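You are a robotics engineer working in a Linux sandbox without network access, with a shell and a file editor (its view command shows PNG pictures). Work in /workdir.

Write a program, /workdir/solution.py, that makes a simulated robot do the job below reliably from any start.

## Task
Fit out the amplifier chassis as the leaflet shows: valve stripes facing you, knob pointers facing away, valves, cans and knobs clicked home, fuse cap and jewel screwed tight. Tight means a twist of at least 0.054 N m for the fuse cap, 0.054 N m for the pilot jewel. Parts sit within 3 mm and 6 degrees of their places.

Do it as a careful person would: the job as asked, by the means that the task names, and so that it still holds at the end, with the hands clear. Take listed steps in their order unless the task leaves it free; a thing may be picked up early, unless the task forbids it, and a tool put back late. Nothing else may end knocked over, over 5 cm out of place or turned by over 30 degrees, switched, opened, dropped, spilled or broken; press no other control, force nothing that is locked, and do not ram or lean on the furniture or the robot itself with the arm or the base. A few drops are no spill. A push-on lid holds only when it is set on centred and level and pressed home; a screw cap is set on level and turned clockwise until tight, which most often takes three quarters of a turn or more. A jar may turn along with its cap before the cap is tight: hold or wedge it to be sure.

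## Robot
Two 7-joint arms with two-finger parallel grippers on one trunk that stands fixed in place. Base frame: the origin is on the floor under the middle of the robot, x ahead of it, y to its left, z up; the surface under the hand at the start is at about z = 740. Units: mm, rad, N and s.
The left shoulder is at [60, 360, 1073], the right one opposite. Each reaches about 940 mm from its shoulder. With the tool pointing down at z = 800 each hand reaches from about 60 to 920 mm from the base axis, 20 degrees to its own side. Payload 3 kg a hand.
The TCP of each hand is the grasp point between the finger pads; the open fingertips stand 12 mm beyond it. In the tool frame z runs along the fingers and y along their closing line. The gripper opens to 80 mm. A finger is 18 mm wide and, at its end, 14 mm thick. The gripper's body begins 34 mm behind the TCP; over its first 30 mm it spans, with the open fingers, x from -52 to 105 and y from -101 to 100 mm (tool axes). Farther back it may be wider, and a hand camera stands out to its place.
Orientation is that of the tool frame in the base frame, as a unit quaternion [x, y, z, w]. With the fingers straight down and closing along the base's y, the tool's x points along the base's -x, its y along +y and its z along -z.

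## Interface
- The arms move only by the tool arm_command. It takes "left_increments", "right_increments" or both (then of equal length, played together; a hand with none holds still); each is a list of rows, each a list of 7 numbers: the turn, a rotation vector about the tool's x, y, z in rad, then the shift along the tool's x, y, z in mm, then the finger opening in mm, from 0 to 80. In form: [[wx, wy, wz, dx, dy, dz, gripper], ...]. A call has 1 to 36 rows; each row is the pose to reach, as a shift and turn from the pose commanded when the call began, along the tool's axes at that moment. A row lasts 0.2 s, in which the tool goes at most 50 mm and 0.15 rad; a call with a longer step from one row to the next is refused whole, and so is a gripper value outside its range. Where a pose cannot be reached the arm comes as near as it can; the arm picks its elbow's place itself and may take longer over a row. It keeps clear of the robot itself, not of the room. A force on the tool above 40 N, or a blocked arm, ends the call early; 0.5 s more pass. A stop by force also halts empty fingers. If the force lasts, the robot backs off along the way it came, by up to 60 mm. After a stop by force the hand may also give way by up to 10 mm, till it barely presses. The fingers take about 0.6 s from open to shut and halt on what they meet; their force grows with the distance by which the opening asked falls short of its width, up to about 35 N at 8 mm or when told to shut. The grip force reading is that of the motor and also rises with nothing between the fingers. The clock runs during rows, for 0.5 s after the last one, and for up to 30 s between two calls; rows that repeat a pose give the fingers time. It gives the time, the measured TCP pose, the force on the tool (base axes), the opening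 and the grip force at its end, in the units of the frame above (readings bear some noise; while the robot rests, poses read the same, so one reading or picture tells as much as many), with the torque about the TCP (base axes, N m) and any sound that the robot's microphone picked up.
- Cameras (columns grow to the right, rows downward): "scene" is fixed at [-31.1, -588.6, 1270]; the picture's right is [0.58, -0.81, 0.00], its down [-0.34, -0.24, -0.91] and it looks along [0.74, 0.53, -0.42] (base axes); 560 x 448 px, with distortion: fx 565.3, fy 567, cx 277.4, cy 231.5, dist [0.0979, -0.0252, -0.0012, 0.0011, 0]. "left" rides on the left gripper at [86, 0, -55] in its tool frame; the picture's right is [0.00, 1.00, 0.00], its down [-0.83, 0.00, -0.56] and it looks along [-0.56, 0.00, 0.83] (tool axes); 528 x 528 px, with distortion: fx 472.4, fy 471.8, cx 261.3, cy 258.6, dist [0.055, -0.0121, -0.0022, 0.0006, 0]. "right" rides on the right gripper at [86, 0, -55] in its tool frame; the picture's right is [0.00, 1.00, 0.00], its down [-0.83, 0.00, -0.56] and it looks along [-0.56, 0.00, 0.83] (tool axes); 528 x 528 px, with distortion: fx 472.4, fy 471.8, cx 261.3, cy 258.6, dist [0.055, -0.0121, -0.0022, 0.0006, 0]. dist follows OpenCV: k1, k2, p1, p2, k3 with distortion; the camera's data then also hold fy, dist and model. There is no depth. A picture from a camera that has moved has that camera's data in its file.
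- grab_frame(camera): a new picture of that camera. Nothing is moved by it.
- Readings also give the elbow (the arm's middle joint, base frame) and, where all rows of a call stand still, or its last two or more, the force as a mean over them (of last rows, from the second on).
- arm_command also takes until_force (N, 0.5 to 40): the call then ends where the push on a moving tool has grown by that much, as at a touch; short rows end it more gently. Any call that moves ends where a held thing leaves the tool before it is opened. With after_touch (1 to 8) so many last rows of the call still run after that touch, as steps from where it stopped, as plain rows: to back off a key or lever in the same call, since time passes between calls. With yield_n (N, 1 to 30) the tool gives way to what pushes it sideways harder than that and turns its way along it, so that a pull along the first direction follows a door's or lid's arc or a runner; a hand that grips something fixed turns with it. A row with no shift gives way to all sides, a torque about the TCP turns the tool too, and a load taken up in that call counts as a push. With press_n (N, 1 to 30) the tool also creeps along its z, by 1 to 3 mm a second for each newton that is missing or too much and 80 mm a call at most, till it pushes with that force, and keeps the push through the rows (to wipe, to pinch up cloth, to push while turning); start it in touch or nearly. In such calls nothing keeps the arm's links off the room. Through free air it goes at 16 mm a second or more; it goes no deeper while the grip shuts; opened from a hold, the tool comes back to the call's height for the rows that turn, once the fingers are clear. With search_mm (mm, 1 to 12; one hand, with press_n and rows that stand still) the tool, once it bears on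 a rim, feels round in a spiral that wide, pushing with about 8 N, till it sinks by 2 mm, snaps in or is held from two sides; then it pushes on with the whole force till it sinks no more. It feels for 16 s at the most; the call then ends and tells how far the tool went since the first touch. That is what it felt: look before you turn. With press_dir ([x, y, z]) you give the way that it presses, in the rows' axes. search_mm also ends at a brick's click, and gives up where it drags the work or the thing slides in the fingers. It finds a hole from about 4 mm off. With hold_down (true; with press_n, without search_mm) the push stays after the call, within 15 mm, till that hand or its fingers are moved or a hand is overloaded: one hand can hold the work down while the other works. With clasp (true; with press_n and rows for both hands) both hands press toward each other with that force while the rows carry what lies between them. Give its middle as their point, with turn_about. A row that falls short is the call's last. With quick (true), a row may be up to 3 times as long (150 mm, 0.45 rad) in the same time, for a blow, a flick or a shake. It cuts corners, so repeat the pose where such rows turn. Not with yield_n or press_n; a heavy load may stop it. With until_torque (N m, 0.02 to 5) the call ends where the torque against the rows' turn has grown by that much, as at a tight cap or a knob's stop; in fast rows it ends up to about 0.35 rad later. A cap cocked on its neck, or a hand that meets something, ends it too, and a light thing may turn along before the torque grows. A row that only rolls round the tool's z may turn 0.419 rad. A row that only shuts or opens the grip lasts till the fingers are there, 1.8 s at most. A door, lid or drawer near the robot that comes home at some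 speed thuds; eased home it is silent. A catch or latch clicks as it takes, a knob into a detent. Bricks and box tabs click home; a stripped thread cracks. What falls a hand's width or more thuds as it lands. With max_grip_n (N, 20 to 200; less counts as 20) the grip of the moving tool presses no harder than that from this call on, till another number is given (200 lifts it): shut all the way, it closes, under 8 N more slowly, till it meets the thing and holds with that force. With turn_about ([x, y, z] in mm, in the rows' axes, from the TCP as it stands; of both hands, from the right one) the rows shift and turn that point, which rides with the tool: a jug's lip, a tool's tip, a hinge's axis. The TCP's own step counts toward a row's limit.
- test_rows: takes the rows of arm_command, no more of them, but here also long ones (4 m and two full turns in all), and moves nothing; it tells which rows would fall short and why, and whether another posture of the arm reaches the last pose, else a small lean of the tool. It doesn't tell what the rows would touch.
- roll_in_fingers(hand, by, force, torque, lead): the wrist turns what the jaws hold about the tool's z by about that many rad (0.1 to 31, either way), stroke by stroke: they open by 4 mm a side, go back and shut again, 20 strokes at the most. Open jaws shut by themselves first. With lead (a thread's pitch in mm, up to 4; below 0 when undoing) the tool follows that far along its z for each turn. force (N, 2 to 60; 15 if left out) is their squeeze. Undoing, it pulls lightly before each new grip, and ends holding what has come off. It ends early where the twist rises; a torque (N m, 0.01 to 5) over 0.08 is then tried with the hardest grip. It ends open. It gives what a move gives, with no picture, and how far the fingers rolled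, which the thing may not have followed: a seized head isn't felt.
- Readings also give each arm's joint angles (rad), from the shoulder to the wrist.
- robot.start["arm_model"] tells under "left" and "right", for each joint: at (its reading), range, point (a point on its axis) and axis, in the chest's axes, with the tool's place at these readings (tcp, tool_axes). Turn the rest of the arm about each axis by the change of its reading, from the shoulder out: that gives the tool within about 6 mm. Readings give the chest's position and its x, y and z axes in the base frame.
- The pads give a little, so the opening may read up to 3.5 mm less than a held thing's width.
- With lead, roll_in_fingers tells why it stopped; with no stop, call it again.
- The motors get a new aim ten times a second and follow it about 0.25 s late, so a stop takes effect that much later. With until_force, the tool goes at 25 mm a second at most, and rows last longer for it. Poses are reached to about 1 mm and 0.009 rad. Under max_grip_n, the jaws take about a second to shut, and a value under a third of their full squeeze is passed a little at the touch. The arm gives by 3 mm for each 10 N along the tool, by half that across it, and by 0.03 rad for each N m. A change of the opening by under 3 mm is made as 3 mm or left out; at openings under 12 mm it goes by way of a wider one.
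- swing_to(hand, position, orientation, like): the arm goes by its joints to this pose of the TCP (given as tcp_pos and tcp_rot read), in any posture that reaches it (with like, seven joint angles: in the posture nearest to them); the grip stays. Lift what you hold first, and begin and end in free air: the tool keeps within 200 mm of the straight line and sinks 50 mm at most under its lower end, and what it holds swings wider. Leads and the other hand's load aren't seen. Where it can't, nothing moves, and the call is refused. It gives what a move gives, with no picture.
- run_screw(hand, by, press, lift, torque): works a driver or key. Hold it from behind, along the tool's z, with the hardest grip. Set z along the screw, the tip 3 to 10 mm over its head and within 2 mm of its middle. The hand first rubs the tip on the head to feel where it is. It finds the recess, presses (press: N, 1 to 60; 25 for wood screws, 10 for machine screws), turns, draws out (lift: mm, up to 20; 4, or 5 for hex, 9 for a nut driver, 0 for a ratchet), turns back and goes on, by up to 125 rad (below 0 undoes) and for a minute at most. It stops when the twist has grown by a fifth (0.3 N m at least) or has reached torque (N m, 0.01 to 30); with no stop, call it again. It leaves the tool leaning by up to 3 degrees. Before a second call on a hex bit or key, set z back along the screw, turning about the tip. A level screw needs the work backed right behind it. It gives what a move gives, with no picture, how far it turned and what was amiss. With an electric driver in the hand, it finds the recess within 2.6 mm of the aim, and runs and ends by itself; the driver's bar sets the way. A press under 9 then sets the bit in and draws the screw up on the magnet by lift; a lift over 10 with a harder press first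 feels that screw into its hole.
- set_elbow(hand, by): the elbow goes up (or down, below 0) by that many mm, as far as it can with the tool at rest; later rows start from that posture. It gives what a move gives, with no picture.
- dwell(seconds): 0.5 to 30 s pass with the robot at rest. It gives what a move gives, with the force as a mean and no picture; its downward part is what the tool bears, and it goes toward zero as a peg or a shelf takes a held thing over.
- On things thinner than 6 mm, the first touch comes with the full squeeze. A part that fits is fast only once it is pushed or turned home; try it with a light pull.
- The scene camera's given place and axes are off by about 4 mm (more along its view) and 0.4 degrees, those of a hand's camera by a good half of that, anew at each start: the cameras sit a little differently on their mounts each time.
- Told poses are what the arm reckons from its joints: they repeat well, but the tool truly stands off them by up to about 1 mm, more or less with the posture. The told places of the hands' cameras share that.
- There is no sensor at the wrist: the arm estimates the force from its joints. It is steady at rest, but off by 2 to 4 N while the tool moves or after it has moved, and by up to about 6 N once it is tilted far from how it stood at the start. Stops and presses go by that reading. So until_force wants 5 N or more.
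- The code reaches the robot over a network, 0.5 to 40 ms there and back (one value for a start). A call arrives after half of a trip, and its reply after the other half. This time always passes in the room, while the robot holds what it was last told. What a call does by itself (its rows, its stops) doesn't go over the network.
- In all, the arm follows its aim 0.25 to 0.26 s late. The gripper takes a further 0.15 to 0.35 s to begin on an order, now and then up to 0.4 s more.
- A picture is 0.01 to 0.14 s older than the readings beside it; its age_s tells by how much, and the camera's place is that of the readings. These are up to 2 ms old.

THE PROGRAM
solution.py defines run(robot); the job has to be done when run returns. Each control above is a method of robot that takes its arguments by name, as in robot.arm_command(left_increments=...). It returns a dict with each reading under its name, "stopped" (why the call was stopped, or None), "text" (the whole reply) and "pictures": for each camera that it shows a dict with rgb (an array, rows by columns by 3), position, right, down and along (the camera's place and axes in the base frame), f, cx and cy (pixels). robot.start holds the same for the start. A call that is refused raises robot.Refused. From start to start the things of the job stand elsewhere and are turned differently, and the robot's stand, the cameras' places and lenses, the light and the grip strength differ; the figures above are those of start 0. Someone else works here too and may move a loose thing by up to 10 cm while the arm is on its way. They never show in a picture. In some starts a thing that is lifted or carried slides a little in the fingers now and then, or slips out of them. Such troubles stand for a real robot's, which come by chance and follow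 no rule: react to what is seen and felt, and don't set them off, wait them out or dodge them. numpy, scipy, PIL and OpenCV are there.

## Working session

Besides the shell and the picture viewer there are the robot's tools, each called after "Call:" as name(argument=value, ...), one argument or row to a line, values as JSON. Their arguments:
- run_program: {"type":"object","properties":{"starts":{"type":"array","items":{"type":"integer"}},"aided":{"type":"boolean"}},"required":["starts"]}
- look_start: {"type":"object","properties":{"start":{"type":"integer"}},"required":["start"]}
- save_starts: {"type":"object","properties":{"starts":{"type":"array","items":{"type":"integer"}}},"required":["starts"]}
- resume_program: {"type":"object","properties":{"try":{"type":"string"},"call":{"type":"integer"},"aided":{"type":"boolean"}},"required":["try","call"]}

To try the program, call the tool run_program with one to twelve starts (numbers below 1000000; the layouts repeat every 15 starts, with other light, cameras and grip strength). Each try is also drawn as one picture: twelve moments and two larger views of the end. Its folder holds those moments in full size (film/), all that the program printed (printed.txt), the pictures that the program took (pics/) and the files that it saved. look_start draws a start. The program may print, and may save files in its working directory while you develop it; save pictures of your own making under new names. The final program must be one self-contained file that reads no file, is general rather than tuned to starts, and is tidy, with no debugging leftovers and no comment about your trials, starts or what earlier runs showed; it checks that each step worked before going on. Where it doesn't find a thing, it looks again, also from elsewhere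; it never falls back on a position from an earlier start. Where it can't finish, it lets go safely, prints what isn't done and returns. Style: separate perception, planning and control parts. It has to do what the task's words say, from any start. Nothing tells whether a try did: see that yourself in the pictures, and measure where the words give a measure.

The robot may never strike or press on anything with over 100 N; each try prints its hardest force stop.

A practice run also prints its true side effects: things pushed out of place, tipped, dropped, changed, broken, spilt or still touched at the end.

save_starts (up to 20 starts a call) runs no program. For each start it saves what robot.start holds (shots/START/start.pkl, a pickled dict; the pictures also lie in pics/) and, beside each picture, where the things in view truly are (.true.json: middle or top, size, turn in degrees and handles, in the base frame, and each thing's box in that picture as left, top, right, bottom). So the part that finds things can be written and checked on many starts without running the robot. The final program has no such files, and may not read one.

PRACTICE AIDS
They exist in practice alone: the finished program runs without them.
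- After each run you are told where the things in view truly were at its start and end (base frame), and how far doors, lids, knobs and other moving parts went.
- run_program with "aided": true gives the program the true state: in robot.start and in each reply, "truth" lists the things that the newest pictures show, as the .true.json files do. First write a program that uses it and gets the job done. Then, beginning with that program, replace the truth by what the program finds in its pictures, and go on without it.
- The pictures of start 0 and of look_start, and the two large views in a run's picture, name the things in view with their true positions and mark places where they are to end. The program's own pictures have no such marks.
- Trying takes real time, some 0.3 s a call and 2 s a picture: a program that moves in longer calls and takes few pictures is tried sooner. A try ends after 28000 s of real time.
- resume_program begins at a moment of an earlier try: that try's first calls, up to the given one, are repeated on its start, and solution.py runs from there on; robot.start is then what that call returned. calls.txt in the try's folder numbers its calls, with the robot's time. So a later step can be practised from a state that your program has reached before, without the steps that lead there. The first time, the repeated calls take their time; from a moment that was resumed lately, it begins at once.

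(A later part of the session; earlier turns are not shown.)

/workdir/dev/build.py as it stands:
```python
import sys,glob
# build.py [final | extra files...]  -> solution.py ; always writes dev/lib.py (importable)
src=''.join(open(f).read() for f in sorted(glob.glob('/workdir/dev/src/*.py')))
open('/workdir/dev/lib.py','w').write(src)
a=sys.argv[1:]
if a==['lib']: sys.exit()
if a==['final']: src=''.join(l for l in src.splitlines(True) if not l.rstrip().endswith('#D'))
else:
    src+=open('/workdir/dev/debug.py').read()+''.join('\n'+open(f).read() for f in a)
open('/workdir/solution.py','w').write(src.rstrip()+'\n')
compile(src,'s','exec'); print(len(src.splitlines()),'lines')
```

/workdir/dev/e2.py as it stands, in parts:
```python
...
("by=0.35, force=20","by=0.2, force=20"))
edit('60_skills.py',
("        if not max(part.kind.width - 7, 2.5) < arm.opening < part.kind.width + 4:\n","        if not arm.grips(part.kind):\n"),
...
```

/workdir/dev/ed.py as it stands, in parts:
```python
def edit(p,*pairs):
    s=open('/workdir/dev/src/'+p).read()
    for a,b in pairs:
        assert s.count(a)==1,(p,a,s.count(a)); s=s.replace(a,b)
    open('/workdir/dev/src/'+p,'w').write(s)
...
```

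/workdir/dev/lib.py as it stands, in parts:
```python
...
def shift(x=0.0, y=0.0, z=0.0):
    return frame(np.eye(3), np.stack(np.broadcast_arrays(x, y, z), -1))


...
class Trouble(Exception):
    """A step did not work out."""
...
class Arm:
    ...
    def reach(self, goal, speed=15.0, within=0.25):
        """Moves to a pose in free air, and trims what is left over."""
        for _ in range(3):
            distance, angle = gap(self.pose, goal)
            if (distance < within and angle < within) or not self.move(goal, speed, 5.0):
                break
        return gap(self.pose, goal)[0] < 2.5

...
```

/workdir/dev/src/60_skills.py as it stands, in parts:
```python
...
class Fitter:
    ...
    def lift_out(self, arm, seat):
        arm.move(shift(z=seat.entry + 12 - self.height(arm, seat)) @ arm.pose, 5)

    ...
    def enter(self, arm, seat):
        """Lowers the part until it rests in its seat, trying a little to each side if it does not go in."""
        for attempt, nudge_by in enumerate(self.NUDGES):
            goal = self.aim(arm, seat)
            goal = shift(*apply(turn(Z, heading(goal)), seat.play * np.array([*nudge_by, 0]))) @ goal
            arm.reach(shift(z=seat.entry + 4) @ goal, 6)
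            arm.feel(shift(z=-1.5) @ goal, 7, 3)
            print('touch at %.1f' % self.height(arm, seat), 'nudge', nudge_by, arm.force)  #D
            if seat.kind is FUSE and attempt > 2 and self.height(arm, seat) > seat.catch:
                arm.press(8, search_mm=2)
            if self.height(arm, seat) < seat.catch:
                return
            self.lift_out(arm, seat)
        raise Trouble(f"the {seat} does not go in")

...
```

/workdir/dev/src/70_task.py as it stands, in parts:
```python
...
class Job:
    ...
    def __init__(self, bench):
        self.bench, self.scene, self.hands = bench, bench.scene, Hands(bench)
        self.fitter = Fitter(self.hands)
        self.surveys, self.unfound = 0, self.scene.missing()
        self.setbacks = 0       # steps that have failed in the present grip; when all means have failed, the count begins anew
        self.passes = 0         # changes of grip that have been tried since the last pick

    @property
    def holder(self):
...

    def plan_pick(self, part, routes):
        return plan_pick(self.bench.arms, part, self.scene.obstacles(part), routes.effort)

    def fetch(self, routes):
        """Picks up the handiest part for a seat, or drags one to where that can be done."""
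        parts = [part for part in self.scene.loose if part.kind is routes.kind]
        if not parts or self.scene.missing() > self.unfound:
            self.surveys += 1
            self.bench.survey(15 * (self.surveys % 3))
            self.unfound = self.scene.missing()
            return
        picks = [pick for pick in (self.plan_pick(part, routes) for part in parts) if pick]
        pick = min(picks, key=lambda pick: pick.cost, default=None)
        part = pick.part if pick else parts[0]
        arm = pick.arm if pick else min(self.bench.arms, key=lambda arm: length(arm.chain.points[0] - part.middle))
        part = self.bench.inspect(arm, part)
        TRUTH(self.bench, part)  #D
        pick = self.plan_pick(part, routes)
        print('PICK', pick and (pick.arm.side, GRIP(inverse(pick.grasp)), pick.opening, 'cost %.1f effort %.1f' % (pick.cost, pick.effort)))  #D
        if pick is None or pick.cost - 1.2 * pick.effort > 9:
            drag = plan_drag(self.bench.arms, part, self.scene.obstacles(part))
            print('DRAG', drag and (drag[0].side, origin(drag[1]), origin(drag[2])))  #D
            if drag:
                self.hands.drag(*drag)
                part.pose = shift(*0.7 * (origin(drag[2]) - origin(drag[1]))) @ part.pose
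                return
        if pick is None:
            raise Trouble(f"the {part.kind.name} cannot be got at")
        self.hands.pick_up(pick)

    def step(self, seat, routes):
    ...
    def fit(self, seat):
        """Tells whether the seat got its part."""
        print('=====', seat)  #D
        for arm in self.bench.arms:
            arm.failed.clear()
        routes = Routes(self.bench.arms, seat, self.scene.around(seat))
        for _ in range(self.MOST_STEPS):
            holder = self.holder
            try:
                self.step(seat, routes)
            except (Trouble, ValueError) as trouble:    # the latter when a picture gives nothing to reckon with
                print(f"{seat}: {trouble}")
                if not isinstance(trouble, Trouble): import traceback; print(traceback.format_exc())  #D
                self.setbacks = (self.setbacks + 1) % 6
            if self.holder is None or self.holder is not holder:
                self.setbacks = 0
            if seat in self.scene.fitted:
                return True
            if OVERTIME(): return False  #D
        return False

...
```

```bash
cd /workdir/dev; sed -n 150,250p src/40_planning.py; cat src/36_marks.py
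```

```text
    return [solid.at(tool) for solid in HAND_BODY + fingers(opening)]


def link_solids(chain, joints):
    """The forearm and the upper arm."""
    shoulder, elbow, wrist = chain.forward(joints[None])[1][0, [1, 3, 5]]
    return [Solid(frame_along(elbow - end, X, (end + elbow) / 2), (radius, radius, length(elbow - end) / 2 + 55), True)
            for end, radius in ((wrist, LINK_RADIUS), (shoulder, UPPER_ARM_RADIUS))]


def arm_solids(arm):
    """What an arm takes up as it stands, with the part that it holds."""
    load = arm.part.solids(arm.pose @ arm.part.grip) if arm.part else []
    return hand_solids(arm.pose, arm.opening) + link_solids(arm.chain, arm.joints) + load


def moving_points(arm):
    """Points of a hand and of the part that it holds, in the tool frame."""
    if arm.part is None:
        return hand_points(arm.jaws)
    return np.r_[hand_points(arm.part.kind.width), apply(arm.part.grip, arm.part.kind.points)]


def postures(arm, goals, obstacles, *onward):
    """Joint angles for tool poses, and their cost, which is higher near poses that have failed before.

    It is infinite if a link would touch, or if the goal or the onward poses that go with it are out of reach."""
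    joints, reached = arm.chain.solve(goals, arm.joints)
    if not reached.all():
        second, found = arm.chain.solve(goals[~reached], arm.chain.home)
        joints[~reached], reached[~reached] = second, found
    for poses in onward:
        reached &= arm.chain.solve(poses, joints, 6, rewind=False)[1]
    reached &= cloud_clearance(arm.chain.links(joints), obstacles, LINK_RADIUS + 20) > LINK_RADIUS + 5
    cost = arm.chain.strain(joints) + 0.25 * abs(joints - arm.joints).max(1)
    for failed in arm.failed:
        distances, angles = gap(failed, goals)
        cost += 4 * np.exp(-(distances / 70) ** 2 - (angles / 20) ** 2)
    return joints, np.where(reached, cost, np.inf)


def plan_travel(arm, goal, goal_joints, obstacles):
    """A path to the goal that keeps clear of the obstacles, and the room along it; or None.

    If possible it keeps well clear, and keeps a load over the table."""
    points, narrow = moving_points(arm), None
    ends = clearance(np.array([arm.pose, goal]), points, obstacles)[:, None] - 1.5
    for path in travel_paths(arm.chain, arm.pose, arm.joints, goal, goal_joints) if ends[1] > -2.5 else ():
        room, from_ends = clearance(path, points, obstacles), np.array([gap(end, path)[0] for end in (arm.pose, goal)])
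        wide, passable = (np.all(room > np.minimum(most, (ends + slope * from_ends).min(0))) for most, slope in ((12, 0.15), (5, 0.02)))
        if arm.part:
            inwards = apply(path @ arm.part.grip, arm.part.kind.middle)[:, 0]
            wide &= inwards.min() > min(inwards[0], inwards[-1], TABLE_EDGE + 80) - 15
        if not (wide or passable and not narrow):
            continue
        joints = arm.chain.follow(path, arm.joints)
        if joints is None or abs(joints[-1] - goal_joints)[4:].max() > 1.7 or abs(joints[-1, Chain.SWIVEL]) > max(1.3, abs(joints[0, Chain.SWIVEL])):
            continue
        links, aloof = cloud_clearance(arm.chain.links(joints), obstacles, LINK_RADIUS + 1), arm.chain.aloofness(joints)
        if links.min() > min(LINK_RADIUS - 5, links[0] - 3) and aloof.min() > min(Chain.ALOOF - 30, aloof[0] - 10):
            if wide:
                return path, room
            narrow = path, room
    return narrow


def meeting_poses(holder, guest, visit):
    """Poses for a part at which its holder and the visiting hand both point inwards and down."""
    ways = {holder.side: axis(inverse(holder.part.grip)), guest.side: axis(visit)}
    across = unit(ways["right"] - ways["left"])
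    opposed = angle_between(ways["right"], ways["left"]) > 150
    upright = frame_along(across, X if opposed else ways["right"] + ways["left"], np.zeros(3))
    level = frame_along(Y, -Z, np.zeros(3)) @ inverse(upright)
    pitches = np.arange(0, 360, 60) if opposed else (0, 30, 60)
    x, y, z, yaw, lean, pitch = grid([-110], [-40], (110, 160, 230), (-25, 0, 25), (-25, 0, 25), pitches)
    y = y + 0.5 * origin(holder.base)[1] + 40
    middle = (origin(visit) * Z + origin(inverse(holder.part.grip)) * Z) / 2
    poses = shift(x, y, z) @ turn(Z, yaw) @ turn(X, lean) @ turn(Y, -pitch) @ level @ shift(*-middle)
    return poses, z / 100 + (abs(yaw) + abs(lean)) / 100


def plan_meetings(holder, guest, visit, standoff, opening, obstacles):
    """Tool poses for both hands, the best pair first, from which the guest can visit the held part."""
    poses, cost = meeting_poses(holder, guest, visit)
    poses = np.r_[poses, [holder.pose @ holder.part.grip]]
    cost = np.r_[cost, origin(poses[-1])[2] / 100 - 1.5]
    holds, visits = poses @ inverse(holder.part.grip), poses @ visit
    hold_joints, hold_cost = postures(holder, holds, obstacles, holds @ shift(z=-standoff))
    visit_joints, visit_cost = postures(guest, visits, obstacles, visits @ shift(z=-standoff))
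    cost = cost + hold_cost + 1.2 * visit_cost
    for i in np.argsort(cost)[:np.isfinite(cost).sum()]:
        links = guest.chain.links(visit_joints[i:i + 1])
        if (clearance(holds[i] @ shift(z=[0, -standoff]), moving_points(holder), obstacles).min() > 15
                and clearance(visits[i] @ shift(z=[0, -standoff]), hand_points(opening), obstacles).min() > 15
                and cloud_clearance(links, link_solids(holder.chain, hold_joints[i]), 200)[0] > LINK_RADIUS + 15):
            yield holds[i], visits[i] @ shift(z=-standoff)



# =============================================================================
# Perception: stripes, pointers and what else lies on the table
# =============================================================================

AZIMUTHS = np.arange(360.0)
STRIPE_RADIUS = 16.2


def bump_middle(profile, peak, half_width):
    """The middle of the bump that a profile over AZIMUTHS has round an index."""
    near = np.arange(-half_width, half_width + 1)
    bump = profile[(peak + near) % len(profile)]
    bump = np.maximum(bump - (bump.max() + max(bump[0], bump[-1])) / 2, 0) + 1e-9
    return peak + (near @ bump) / bump.sum()


def find_stripe(pose, view):
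    """The azimuth of a valve's stripe (or None), how squarely it is seen, and which azimuths were examined.

    The stripe is told from a glint by its two sharp edges."""
    heights = np.linspace(BASE_BOTTOM + 3.5, BASE_TOP - 3.5, 9)
    points = apply(pose, (circle(STRIPE_RADIUS, AZIMUTHS) + heights[:, None, None] * Z).reshape(-1, 3)).reshape(9, -1, 3)
    sight = unit(apply(inverse(pose), view.eye) - circle(STRIPE_RADIUS, AZIMUTHS) - Z * heights[4])
    across = np.hypot(sight[:, 0], sight[:, 1])
    facing = np.sum(sight * circle(1, AZIMUTHS), 1) / across * (across > 0.25)
    shown = view.shows(points) & (facing > 0.15)
    examined = ndimage.minimum_filter1d((shown.sum(0) >= 4).astype(int), 25, mode="wrap") * (facing > 0.4) > 0
    white = np.log(lookup(view.rgb[..., 2], view.project(points)) + 12)
    shown = ndimage.minimum_filter1d(shown.astype(int), 5, axis=1, mode="wrap")
    rise = np.sum((np.roll(white, -2, 1) - np.roll(white, 2, 1)) * shown, 0) / np.maximum(shown.sum(0), 1)
    sharp = rise - (np.roll(rise, 4) + np.roll(rise, -4)) / 2
    opens, shuts = (ndimage.maximum_filter1d(np.minimum(sign * rise, sign * sharp), 3, mode="wrap") for sign in (1, -1))
    merit = np.minimum(np.roll(opens, 6), np.roll(shuts, -6)) * examined
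    peak = int(round(bump_middle(merit, merit.argmax(), 5))) % len(AZIMUTHS)
    LOG.append((merit.max(), peak, facing[peak]))  #D
    if merit.max() < 0.24:
        return None, 0.0, examined
    return wrap((bump_middle(rise, peak - 6, 5) + bump_middle(-rise, peak + 6, 5)) / 2), facing[peak], examined


def bar_direction(top, view, azimuth):
    """The direction in which a dark bar runs from near the middle of a face, given roughly."""
    along, across, aside = np.linspace(2.5, 9.5, 15), np.linspace(-2.4, 2.4, 33), 0.0
    for _ in range(3):
        points = apply(top @ turn(Z, azimuth), np.stack(grid(along, across + aside, [0]), -1)).reshape(15, 33, 3)
        grey, shown = lookup(view.rgb, view.project(points)).mean(2), view.shows(points).all(1)
        if shown.sum() < 10:
            break
        dark = np.clip(1 - grey / np.linspace(grey[:, 0], grey[:, -1], 33, axis=1).clip(1), 0, 1)
        dark = np.clip(dark / (dark.max(1, keepdims=True) + 1e-6), 0.2, 0.8) - 0.2 + 1e-6
        slope, offset = np.polyfit(along[shown], (dark @ across / dark.sum(1))[shown], 1)
        azimuth, aside = azimuth + np.degrees(np.arctan(slope)), aside + offset
    return azimuth


def find_pointer(pose, view):
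    """The azimuth of a knob's pointer (or None), how squarely it is seen, and which azimuths were examined."""
    radii = np.linspace(3.5, 9.0, 8)
    points = apply(pose, (circle(1, AZIMUTHS) * radii[:, None, None] + Z * KNOB.length).reshape(-1, 3)).reshape(8, -1, 3)
    facing = axis(pose) @ unit(view.eye - points[0, 0])
    shown = view.shows(points) & (facing > 0.3)
    examined = shown.sum(0) >= 4
    if not examined.any():
        return None, 0.0, examined
    grey = lookup(view.grey, view.project(points))
    dark = np.sum((np.median(grey[shown]) - grey) * shown, 0) / np.maximum(shown.sum(0), 1) * examined
    merit = dark - np.maximum(np.roll(dark, 20), np.roll(dark, -20))
    LOG.append((merit.max(), merit.argmax(), facing))  #D
    if merit.max() < 0.2:
        return None, 0.0, examined
    return wrap(bar_direction(pose @ shift(z=KNOB.length), view, bump_middle(dark, merit.argmax(), 20))), facing, examined
LOG=[]  #D


def is_reversed(kind, pose, views):
    """Whether the end that is taken for the top of a knob or a cap looks more hollow than the other."""
    rings = np.concatenate([circle(radius, AZIMUTHS[::15]) for radius in ((1.6, 7.0) if kind is KNOB else (3.0, 8.3))])
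    hollowness = [[], []]
    for end, view in itertools.product((0, 1), views):
        points = apply(pose, rings + end * kind.length * Z)
        if (2 * end - 1) * axis(pose) @ unit(view.eye - points[0]) > 0.28 and view.shows(points).all():
            bore, face = lookup(view.grey, view.project(points)).reshape(2, -1)
            hollowness[end].append(np.percentile(face, 40) - np.percentile(bore, 70))
    bottom, top = (max(seen, default=0.15) for seen in hollowness)
    return top > bottom + 0.1


def holder_is_empty(view):
    """Whether the black bore of the fuse holder is to be seen, which a fuse in it would hide."""
    mouth, collar = (lookup(view.grey, view.project(apply(shift(*FUSE_HOLDER, height), circle(radius, AZIMUTHS[::20]))))
                     for radius, height in ((1.0, 19), (8.0, 11)))
    return mouth.min() < np.median(collar) - 0.9


PLAN_STEP, PLAN_CORNER, PLAN_SHAPE = 2.0, np.array([TABLE_EDGE, -640.0]), (270, 640)


class Footprint:
    """An obstacle given by its outline on the plan of the table, and one height for all of it."""

    def __init__(self, mask, top):
        self.field = (depth_inside(~mask) - depth_inside(mask)).astype(np.float32)
        outline = PLAN_CORNER + PLAN_STEP * np.argwhere(mask)
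        self.top, self.bounds = top, np.array([[*outline.min(0) - 3, TABLE_LEVEL], [*outline.max(0) + 3, top]])

    def distance(self, points):
        beside = lookup(self.field, ((points[..., :2] - PLAN_CORNER) / PLAN_STEP)[..., ::-1]) - PLAN_STEP / 2
        above = points[..., 2] - self.top
        return np.hypot(np.maximum(beside, 0), np.maximum(above, 0)) + np.minimum(np.maximum(beside, above), 0)


def depth_inside(mask):
    return PLAN_STEP * cv2.distanceTransform(mask.astype(np.uint8), cv2.DIST_L2, cv2.DIST_MASK_PRECISE)


class Clutter:
    """Whatever hides the table or the mat and is not a known part; the wider a thing, the taller it is taken to be."""

    HEIGHTS = ((2.5, 9), (5.5, 15), (12, 19), (24, 55))     # half a width, and the height that goes with it

    def __init__(self):
        cells = np.stack(grid(*map(np.arange, PLAN_SHAPE), [0]), -1).reshape(*PLAN_SHAPE, 3) * PLAN_STEP + [*PLAN_CORNER, 0]
        self.levels = ground_level(cells)
        self.points = cells + (self.levels[..., None] + 7) * Z
        self.by_mat = MAT.distance(self.points) < 20
        self.in_light = (CHASSIS[0].distance(self.points) > 24) & (self.points[..., 0] > TABLE_EDGE + 20)
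        self.taken, self.footprints = np.zeros(PLAN_SHAPE, bool), []

    def update(self, colours, parts):
        """Renews the places that the views show: each is taken unless one of the steepest views sees the ground there."""
        steep, bare = [], []
        for colour in colours:
            pixels = colour.view.project(self.points)
            steep.append(lookup((~colour.known).astype(np.float32), pixels) * unit(colour.view.eye - self.points)[..., 2])
            wood, mat = (lookup(blur(like / (like + 0.03), 1.0), pixels) for like in (colour.wood, colour.mat))
            bare.append(wood + mat * self.by_mat > 0.5)
        steepest = np.max(steep, 0)
        taken = ~np.any(np.array(bare) & (steep > steepest - 0.15), 0) & self.in_light
        self.taken = np.where(steepest > 0.7, taken, self.taken)
        for part in parts:
            self.taken[self.taken] = np.min([solid.distance(self.points[self.taken] + 4 * Z) for solid in part.solids()], 0) > 0
        labels = ndimage.label(ndimage.binary_fill_holes(ndimage.binary_closing(self.taken)))[0]
        depth = depth_inside((labels > 0) & (np.bincount(labels.ravel())[labels] > 40))
        cores = [((depth > radius) & (self.levels == level), radius, level + height)
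                 for level in (TABLE_LEVEL, MAT_LEVEL) for radius, height in self.HEIGHTS]
        self.footprints = [Footprint(depth_inside(~core) <= radius, top) for core, radius, top in cores if core.any()]
```

```bash
cd /workdir/dev; cat > /tmp/e4.py <<'EOF'
from ed import *
edit('70_task.py',
('''        self.passes = 0         # changes of grip that have been tried since the last pick
''','''        self.passes = 0         # changes of grip that have been tried since the last pick
        self.deadlocks = 0      # looks, for the present seat, that showed no way to pick or drag its part
'''),
('''    def plan_pick(self, part, routes):
        return plan_pick(self.bench.arms, part, self.scene.obstacles(part), routes.effort)
''','''    def plan_pick(self, part, routes):
        """The best pick; for a part that stays hemmed in, one in which the fingers have to feel their way past the clutter."""
        obstacles = self.scene.obstacles(part)
        pick = plan_pick(self.bench.arms, part, obstacles, routes.effort)
        if pick is None and self.deadlocks > 3:
            return plan_pick(self.bench.arms, part, [solid for solid in obstacles if isinstance(solid, Solid)], routes.effort)
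        return pick
'''),
('''        if pick is None:
            raise Trouble(f"the {part.kind.name} cannot be got at")
''','''        if pick is None:
            self.deadlocks += 1
            raise Trouble(f"the {part.kind.name} cannot be got at")
'''),
('''        for arm in self.bench.arms:
            arm.failed.clear()
''','''        self.deadlocks = 0
        for arm in self.bench.arms:
            arm.failed.clear()
'''))
EOF
PYTHONPATH=. python3 /tmp/e4.py; python3 build.py lib; export OMP_NUM_THREADS=1; timeout 500 bash runmock.sh 23 0.05 5 7; python3 build.py; rm -rf ../tmp/src_020; cp -r src ../tmp/src_020
free -m
```

```text
7 23 seated 16/16 sim 1805 cpu 118 calls 1032 pics 237 elbows 37 MB 162 {'slide': 3, 'SLIP OUT': 1}
5 23 seated 16/16 sim 1794 cpu 116 calls 1027 pics 232 elbows 26 MB 162 {'slide': 2, 'out of reach': 15, 'SLIP OUT': 1}
2771 lines
               total        used        free      shared  buff/cache   available
Mem:            3984         415        3176          13         650        3568
Swap:              0           0           0
```

```bash
cd /workdir/dev; grep -B4 -A3 'out of reach' ../tmp/mock_5_23.txt | cut -c1-200 | head -50
```

```text
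[68 115] take right power valve opening 31.799999999999997
[73 123] grip right 1 agree 0.50 moved [-0.2 -0.3  0.4] 0.8 deg s87 p-1 r-12
[73 127]    !! slide power valve
[75 127] grip right 1 agree 0.50 moved [-7.5  0.5  1.4] 11.0 deg s90 p-12 r-12
[75 128]    !! out of reach right [0.83, 1.1, -0.12, 0.72, 0.18, 1.37, 0.94]
[76 130]    !! out of reach right [0.82, 1.16, -0.1, 0.63, 0.19, 1.42, 0.94]
[77 131]    !! out of reach right [0.82, 1.16, -0.1, 0.63, 0.19, 1.42, 0.94]
[78 131] touch at 16.4 nudge (0, 0) [0. 0. 0.]
[80 132] grip right 1 agree 0.50 moved [-0.1  0.5  0.2] 0.1 deg s90 p-12 r-12
[80 133]    !! out of reach right [0.81, 1.16, -0.1, 0.6, 0.19, 1.44, 0.94]
[81 136]    !! out of reach right [0.81, 1.16, -0.1, 0.6, 0.19, 1.44, 0.94]
[82 136] touch at 25.8 nudge (1, 0) [0. 0. 0.]
[84 136] grip right 1 agree 0.50 moved [-0.1 -0.3 -0.5] 0.0 deg s89 p-12 r-11
[84 137]    !! out of reach right [0.81, 1.16, -0.1, 0.6, 0.19, 1.44, 0.94]
[85 140]    !! out of reach right [0.81, 1.16, -0.1, 0.6, 0.19, 1.44, 0.94]
[86 140] touch at 26.5 nudge (-1, 0) [0. 0. 0.]
[88 140] grip right 1 agree 0.50 moved [0.5 0.3 0.5] 0.0 deg s90 p-12 r-13
[88 141]    !! out of reach right [0.81, 1.16, -0.1, 0.6, 0.19, 1.44, 0.94]
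[89 144]    !! out of reach right [0.81, 1.16, -0.1, 0.6, 0.19, 1.44, 0.94]
[90 144] touch at 25.6 nudge (0, 1) [0. 0. 0.]
[92 144] grip right 1 agree 0.50 moved [-0.3 -0.1 -0.2] 0.0 deg s90 p-12 r-12
[92 145]    !! out of reach right [0.81, 1.16, -0.1, 0.6, 0.19, 1.44, 0.94]
[93 148]    !! out of reach right [0.81, 1.16, -0.1, 0.6, 0.19, 1.44, 0.94]
[94 148] touch at 26.2 nudge (0, -1) [0. 0. 0.]
[96 148] grip right 1 agree 0.50 moved [-0.2 -0.6 -0.2] 0.0 deg s89 p-12 r-11
[96 149]    !! out of reach right [0.81, 1.16, -0.1, 0.6, 0.19, 1.44, 0.94]
[97 152]    !! out of reach right [0.81, 1.16, -0.1, 0.6, 0.19, 1.44, 0.94]
[98 152] touch at 26.2 nudge (2, 0) [0. 0. 0.]
[100 153] grip right 1 agree 0.50 moved [0.5 0.8 0.6] 0.0 deg s90 p-12 r-12
[100 153]    !! out of reach right [0.81, 1.16, -0.1, 0.6, 0.19, 1.44, 0.94]
[101 156]    !! out of reach right [0.81, 1.16, -0.1, 0.6, 0.19, 1.44, 0.94]
[102 156] touch at 25.5 nudge (-2, 0) [0. 0. 0.]
[103 156] power valve at (62, 84): the power valve at (62, 84) does not go in
[103 156] visits ['s24 p90 r0', 's24 p90 r135', 's24 p90 r-180']
```

```bash
cd /workdir/dev; cat > /tmp/e5.py <<'EOF'
from ed import *
edit('60_skills.py',
('''            arm.reach(shift(z=seat.entry + 4) @ goal, 6)
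''','''            if not arm.reach(shift(z=seat.entry + 4) @ goal, 6):
                self.lift_out(arm, seat)
                raise Trouble(f"the {arm.side} hand does not get the {seat.kind.name} over its seat")
'''))
EOF
PYTHONPATH=. python3 /tmp/e5.py; python3 build.py lib; export OMP_NUM_THREADS=1; timeout 500 bash runmock.sh 23 0.05 5 8; grep -c 'does not get' ../tmp/mock_5_23.txt ../tmp/mock_8_23.txt; python3 build.py; rm -rf ../tmp/src_020; cp -r src ../tmp/src_020
```

```text
8 23 seated 16/16 sim 1439 cpu 79 calls 834 pics 180 elbows 31 MB 162 {'slide': 3}
../tmp/mock_5_23.txt:1
../tmp/mock_8_23.txt:0
2773 lines
```

```bash
cd /workdir/dev; pgrep -fa mock.py; grep -n -A12 'does not get' ../tmp/mock_5_23.txt | cut -c1-170; tail -30 ../tmp/mock_5_23.txt | cut -c1-200
```

```text
14:[77 132] power valve at (62, 84): the right hand does not get the power valve over its seat
15-[77 132] visits ['s24 p90 r0', 's24 p90 r135', 's24 p90 r-180']
16-[82 140] grip right 2 agree 0.50 moved [-0.4  0.5 -0.1] 0.6 deg s90 p-11 r-12
17-[85 145] take left power valve opening 31.799999999999997
18-[90 153] grip left 1 agree 0.50 moved [-0.   0.2 -0.6] 1.0 deg s24 p89 r-0
19-[90 153] visits ['s87 p0 r0', 's87 p0 r-12', 's87 p0 r12']
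20-[94 158] grip left 2 agree 0.50 moved [-0.2 -0.4  0.6] 0.3 deg s24 p90 r-0
21-[97 162] take right power valve opening 31.799999999999997
22-[102 170] grip right 1 agree 0.50 moved [ 0.2 -0.2 -0.1] 0.5 deg s87 p-0 r0
23-[104 174] grip right 1 agree 0.50 moved [ 0.4 -0.3  0.2] 0.4 deg s87 p0 r0
24-[107 178] touch at 7.0 nudge (0, 0) [0. 0. 0.]
25-[108 181]    pressing [0. 0. 0.] [0.0, 0.0, 0.0]
26-[109 182] pressed 0 to 0.0 ['heard: snap'] [0. 0. 0.]
[592 1268] DRAG None
[592 1268] mains fuse at (-10, -150): the mains fuse cannot be got at
[596 1288] PICK None
[596 1288] DRAG None
[596 1288] mains fuse at (-10, -150): the mains fuse cannot be got at
[600 1307] PICK None
[600 1307] DRAG None
[600 1307] mains fuse at (-10, -150): the mains fuse cannot be got at
[604 1325] PICK None
[604 1325] DRAG None
[604 1325] mains fuse at (-10, -150): the mains fuse cannot be got at
[608 1342] PICK None
[608 1342] DRAG None
[608 1342] mains fuse at (-10, -150): the mains fuse cannot be got at
[612 1359] PICK None
[612 1359] DRAG None
[612 1359] mains fuse at (-10, -150): the mains fuse cannot be got at
[616 1375] PICK None
[616 1375] DRAG None
[616 1375] mains fuse at (-10, -150): the mains fuse cannot be got at
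[620 1392] PICK None
[620 1392] DRAG None
[620 1392] mains fuse at (-10, -150): the mains fuse cannot be got at
[624 1409] PICK None
[624 1409] DRAG None
[624 1409] mains fuse at (-10, -150): the mains fuse cannot be got at
[628 1426] PICK None
[628 1426] DRAG None
[628 1426] mains fuse at (-10, -150): the mains fuse cannot be got at
[632 1443] PICK None
```

```bash
cd /workdir/dev; grep -n -m1 -A30 '===== mains fuse' ../tmp/mock_5_23.txt | cut -c1-200; sed -n 1,200p mock.py | grep -n -i -A14 'def drop\|SLIP OUT' | head -70
```

```text
176:[457 795] ===== mains fuse at (-10, -150)
177-[462 805] PICK ('right', 's30 p0 r150', np.float64(20.0), 'cost 1.5 effort 0.0')
178-[465 813] track agree 0.50 colour 0.30 moved [ 0.4 -0.4  0.5]
179-[467 815] descent short 0.0
180-[468 817] take right mains fuse opening 5.0
181-[470 819] grip right 1 agree 0.50 moved [-0.2  0.4 -0.2] 0.5 deg s30 p1 r150
182-[470 821]    !! SLIP OUT mains fuse [  31.3 -244.9   33. ]
183-[470 821]    !! drop mains fuse -69.8036431812713
184-[472 822] mains fuse at (-10, -150): the mains fuse left the right hand
185-[482 834] elbow right rise 10 off [0.09, -0.0, -0.07, -0.0, -0.04, 0.0, 0.04] moved [0.0, 0.0]
186-[484 838] elbow left rise 19 off [-0.13, -0.0, 0.12, -0.0, 0.04, 0.01, -0.04] moved [0.0, 0.0]
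187-[496 852] PICK None
188-[496 852] DRAG None
189-[496 852] mains fuse at (-10, -150): the mains fuse cannot be got at
190-[500 872] PICK None
191-[500 872] DRAG None
192-[500 872] mains fuse at (-10, -150): the mains fuse cannot be got at
193-[504 888] PICK None
194-[504 888] DRAG None
195-[504 888] mains fuse at (-10, -150): the mains fuse cannot be got at
196-[508 907] PICK None
197-[508 907] DRAG None
198-[508 907] mains fuse at (-10, -150): the mains fuse cannot be got at
199-[512 928] PICK None
200-[512 928] DRAG None
201-[512 928] mains fuse at (-10, -150): the mains fuse cannot be got at
202-[516 945] PICK None
203-[516 945] DRAG None
204-[516 945] mains fuse at (-10, -150): the mains fuse cannot be got at
205-[520 962] PICK None
206-[520 962] DRAG None
118:                del t.by[a.side]; t.pose=t.pose@turn(X,rng.normal(0,40)); s.note('SLIP OUT',t.kind.name,t.middle); s.rest(t); a.opening=0; return s.reply('left the hand')
119-            ab=shift(z=3); t.by[a.side]=shift(rng.normal(0,2),0,rng.uniform(0,5))@ab@turn(Y,rng.normal(0,6))@inverse(ab)@t.by[a.side]; s.note('slide',t.kind.name)
120-        dragged=None
121-        if t is None and a.opening<1: dragged=min(s.things,key=lambda u:min(b.distance(apply(a.pose,Z*12)[None])[0] for b in u.solids()))
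122-        if dragged is not None and min(b.distance(apply(a.pose,Z*12)[None])[0] for b in dragged.solids())>30: dragged=None
123-        worst=9
124-        for pose in poses:
125-            j=a.chain.follow(blend(a.pose,pose,np.array([0,0.5,1])),a.joints)
126-            if j is None: s.note('out of reach',a.side,np.round(a.joints,2).tolist()); break
127-            j=j[-1:]
128-            before=a.pose; a.joints=j[0]; s.place(a,pose)
129-            if dragged is not None:
130-                if press_n:
131-                    ab=frame_along(Z,axis(dragged.pose),dragged.middle)[:3,:3]; m=(origin(pose)-origin(before))@ab*[0.9,0.5,0]
132-                    dragged.pose=set_on_ground(dragged.kind,shift(*ab@m)@dragged.pose)
```

```bash
cd /workdir/dev; cat mock.py | sed -n '1,116p' | cut -c1-220
```

```text
"""Kinematic mock: python3 mock.py LAYOUT SEED [slip probability] ; log in tmp/mock_L_S.txt"""
import sys,types,time,pickle,traceback,builtins
import numpy as np
import lib; from lib import *; from rec import records
KN={k.name:k for k in KINDS}
st,seed=int(sys.argv[1]),int(sys.argv[2]); SLIP=float(sys.argv[3]) if len(sys.argv)>3 else 0.0
rng=np.random.default_rng(seed); logf=open(f'/workdir/tmp/mock_{st}_{seed}.txt','w')
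np.set_printoptions(precision=1,suppress=True,linewidth=200)
class Refused(Exception): pass
class Thing:
    def __init__(s,kind,pose): s.kind,s.pose,s.by,s.seat,s.turned=kind,pose,{},None,0.0
    middle=property(lambda s:apply(s.pose,s.kind.middle))
    def solids(s): return [b.at(s.pose) for b in s.kind.body]
class Robot:
    Refused=Refused
    def __init__(s):
        s.start=records(f'/workdir/runs/008_start{st}')[0][2]; s.C=pickle.load(open(f'/workdir/tmp/set{st}.pkl','rb'))['left']['C']
        s.things=[Thing(KN[n],p@turn(Z,rng.uniform(0,360))) for n,p,*_ in pickle.load(open(f'/workdir/tmp/det{st}.pkl','rb'))]
        s.clutter=pickle.load(open(f'/workdir/tmp/clut{st}.pkl','rb')); s.clock=0; s.n=0; s.pics=0; s.events=[]; s.arm={}; s.cpu=time.process_time(); s.cputot=0
        for side in ('left','right'):
            a=Arm(s,side); a.reckon_from(s.C); s.arm[side]=types.SimpleNamespace(chain=a.chain,pose=a.pose,joints=a.joints,opening=80.0,side=side,twist=0.0,force=0.0)
    def tick(s): c=time.process_time()-s.cpu; s.clock+=min(c,30); s.cputot+=c
    def note(s,*a): s.events.append(a[0]); log('   !!',*a)
    def held(s,a): return next((t for t in s.things if a.side in t.by),None)
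    def reply(s,stopped=None,text=''):
        r=dict(stopped=stopped,text=text,clock=s.clock,pictures={}); s.n+=1
        for side,a in s.arm.items():
            T=s.C@a.pose; r.update({side+'_tcp_pos':origin(T),side+'_tcp_rot':Rotation.from_matrix(T[:3,:3]).as_quat(),side+'_joint angles':a.joints,side+'_opening':a.opening,side+'_force':[0,0,a.force],side+'_wrist_torq
        s.cpu=time.process_time(); return r
    def grab_frame(s,camera):
        s.tick(); s.pics+=1; p=dict(s.start['pictures'][camera]); p['rgb']=np.full((528,528,3),100,np.uint8); r=s.reply(); r['pictures']={camera:p}; return r
    def set_elbow(s,hand,by):
        s.tick(); a=s.arm[hand]; ch=a.chain; j=a.joints[None].copy(); z0=ch.forward(j)[1][0,3,2]; free=np.ones((1,7),bool); n=0
        for n in range(80):
            t,p,ax=ch.forward(j); J=np.concatenate([np.cross(ax[0],origin(t[0])-p[0])/300,ax[0]],1); null=np.linalg.svd(J.T)[2][-1]
            c=[j+sg*0.06*null for sg in (1,-1)]; c=[q+ch.step(q,a.pose[None],free)[0] for q in c]; z=[ch.forward(q)[1][0,3,2] for q in c]; k=int(np.argmax(z))
            if z[k]<p[0,3,2]+0.3 or z[k]>z0+by+3 or (c[k]<ch.range[0]+0.03).any() or (c[k]>ch.range[1]-0.03).any(): break
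            j=c[k]
        a.joints=j[0]; s.clock+=0.7+0.05*n; s.elbows=getattr(s,'elbows',0)+1
        return s.reply()
    def roll_in_fingers(s,hand,by,force,torque,lead):
        s.tick(); a=s.arm[hand]; t=min(s.things,key=lambda u:length(u.middle-origin(a.pose))); s.clock+=8
        if t.turned>=720: return s.reply('the twist at the wrist rose')
        t.turned+=20; s.rest(t); return s.reply()
    def swing_to(s,hand,position,orientation,like):
        a=s.arm[hand]; T=inverse(s.C)@frame(Rotation.from_quat(orientation).as_matrix(),position); a.joints=a.chain.solve(T[None],np.array(like))[0][0]; s.place(a,T); s.note('swing'); return s.reply()
    def seat_at(s,t):
        for seat in SEATS:
            if seat.kind is t.kind and length((origin(t.pose)-origin(seat.pose))[:2])<6 and axis(t.pose)[2]>0.98 and origin(t.pose)[2]-origin(seat.pose)[2]<seat.entry+2: return seat
    def sink(s,t):
        "how far the held thing is below where it would touch"
        seat=s.seat_at(t)
        if seat:
            h=origin(t.pose)[2]-origin(seat.pose)[2]
            if t.seat: return -h
            ok=length((origin(t.pose)-origin(seat.pose))[:2])<seat.play*1.3
            return ({CLICKED:7,DROPPED:0,SCREWED:3-min(t.turned,720)/240}[seat.fastening] if ok else seat.entry)-h
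        P=t.kind.lowest_line(t.pose); return (ground_level(P)-P[:,2]).max()
    def place(s,a,pose):
        t=s.held(a)
        if t is not None and len(t.by)==1:
            new=pose@t.by[a.side]
            if s.seat_at(t): t.turned+=-wrap(heading(new)-heading(t.pose))
            t.pose=new
        a.pose=pose
    def bump(s,a):
        o=s.arm['left' if a.side=='right' else 'right']; t=s.held(a)
        solids=FIXTURES+s.clutter.footprints+[b for u in s.things if u is not t for b in u.solids()]+hand_solids(o.pose,o.opening)+link_solids(o.chain,o.joints)
        c=clearance(a.pose[None],hand_points(a.opening),solids,1)[0]
        if c<-1.5: s.why=[(i-len(solids),q.bounds.mean(0)) for i,q in enumerate(solids) if clearance(a.pose[None],hand_points(a.opening),[q],1)[0]<-1.5]
        if t is not None and not s.seat_at(t) and len(t.by)==1 and origin(t.pose)[2]>30 and origin(a.pose)[2]>60:
            c=min(c,clearance(t.pose[None],t.kind.points,solids[:-14],1)[0])
        return c
    def jaws(s,a,o):
        t=s.held(a)
        if t is not None:
            if o>t.kind.width:
                del t.by[a.side]; a.opening=o; a.twist=0
                if not t.by: s.rest(t)
            return
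        if o<a.opening-1:
            for t in s.things:
                g=inverse(a.pose)@t.pose; sp=apply(g,np.linspace(0,1,60)[:,None]*Z*t.kind.length)
                d=np.hypot(np.maximum(abs(sp[:,0])-9,0),np.maximum(abs(sp[:,2]-3)-9,0)); i=d.argmin()
                if d[i]<1 and abs(sp[i,1])<a.opening/2 and o<t.kind.width:
                    station=held_at(g); off=abs(apply(g,station)[1])
                    if off>4: s.note('offcentre grasp',t.kind.name,off)
                    if not t.by and not s.seat_at(t):
                        g=frame_along(axis(g)*[1,0,1],g[:3,0],apply(g,station)*[1,0,1])@shift(*-station)
                        ab=shift(z=3); g=ab@turn(Y,rng.normal(0,1.5))@inverse(ab)@g
                    t.by[a.side]=g; a.opening=t.kind.width-1; return
        a.opening=o
    def rest(s,t):
        seat=s.seat_at(t)
        if seat:
            if seat.fastening==DROPPED or (seat.fastening==SCREWED and t.turned>=720): t.seat=seat
            if t.seat: t.pose=seat.pose@turn(Z,heading(inverse(seat.pose)@t.pose))
            return
        if s.sink(t)<-6: s.note('drop',t.kind.name,s.sink(t))
        ring=[h for h in holder_poses(t.kind) if length(origin(h)-origin(t.pose))<8]
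        if axis(t.pose)[2]<-0.88 and t.kind.family=='small': t.pose=frame_along(-Z,t.pose[:3,0],origin(t.pose))
        elif axis(t.pose)[2]>(0.88 if t.kind.family=='small' else 0.96) and (ring or t.kind.family in('small','can')):
            t.pose=frame_along(Z,t.pose[:3,0],origin(ring[0]) if ring else origin(t.pose))
            if ring: return
        else:
            ax=unit(axis(t.pose)*[1,1,0]+1e-3*X); t.pose=frame_along(ax,t.pose[:3,0],t.middle)@shift(*-t.kind.middle)
        t.pose=set_on_ground(t.kind,t.pose)
    def arm_command(s,until_force=None,press_n=None,press_dir=None,search_mm=None,max_grip_n=None,**kw):
        s.tick(); (k,rows),=kw.items(); a=s.arm[k.split('_')[0]]; rows=np.array(rows,float)
        assert 1<=len(rows)<=36 and np.isfinite(rows).all()
        poses=a.pose@frame(rotation(rows[:,:3]),rows[:,3:6]); d,ang=gap(np.r_[[a.pose],poses[:-1]],poses)
        if d.max()>50 or np.radians(ang.max())>0.15 or rows[:,6].max()>80: s.note('refused',d.max(),ang.max()); raise Refused('step')
        s.clock+=0.5+(np.maximum(d/25,0.2).sum() if until_force else 0.2*len(rows)); text=''; stopped=None; a.force=0
        if abs(rows[0,6]-a.opening)>2 and d.max()<0.1: s.clock+=0.7
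        s.jaws(a,rows[0,6]); t=s.held(a)
        if t is not None and d.sum()>50 and len(t.by)==1 and not s.seat_at(t) and rng.random()<SLIP:
```

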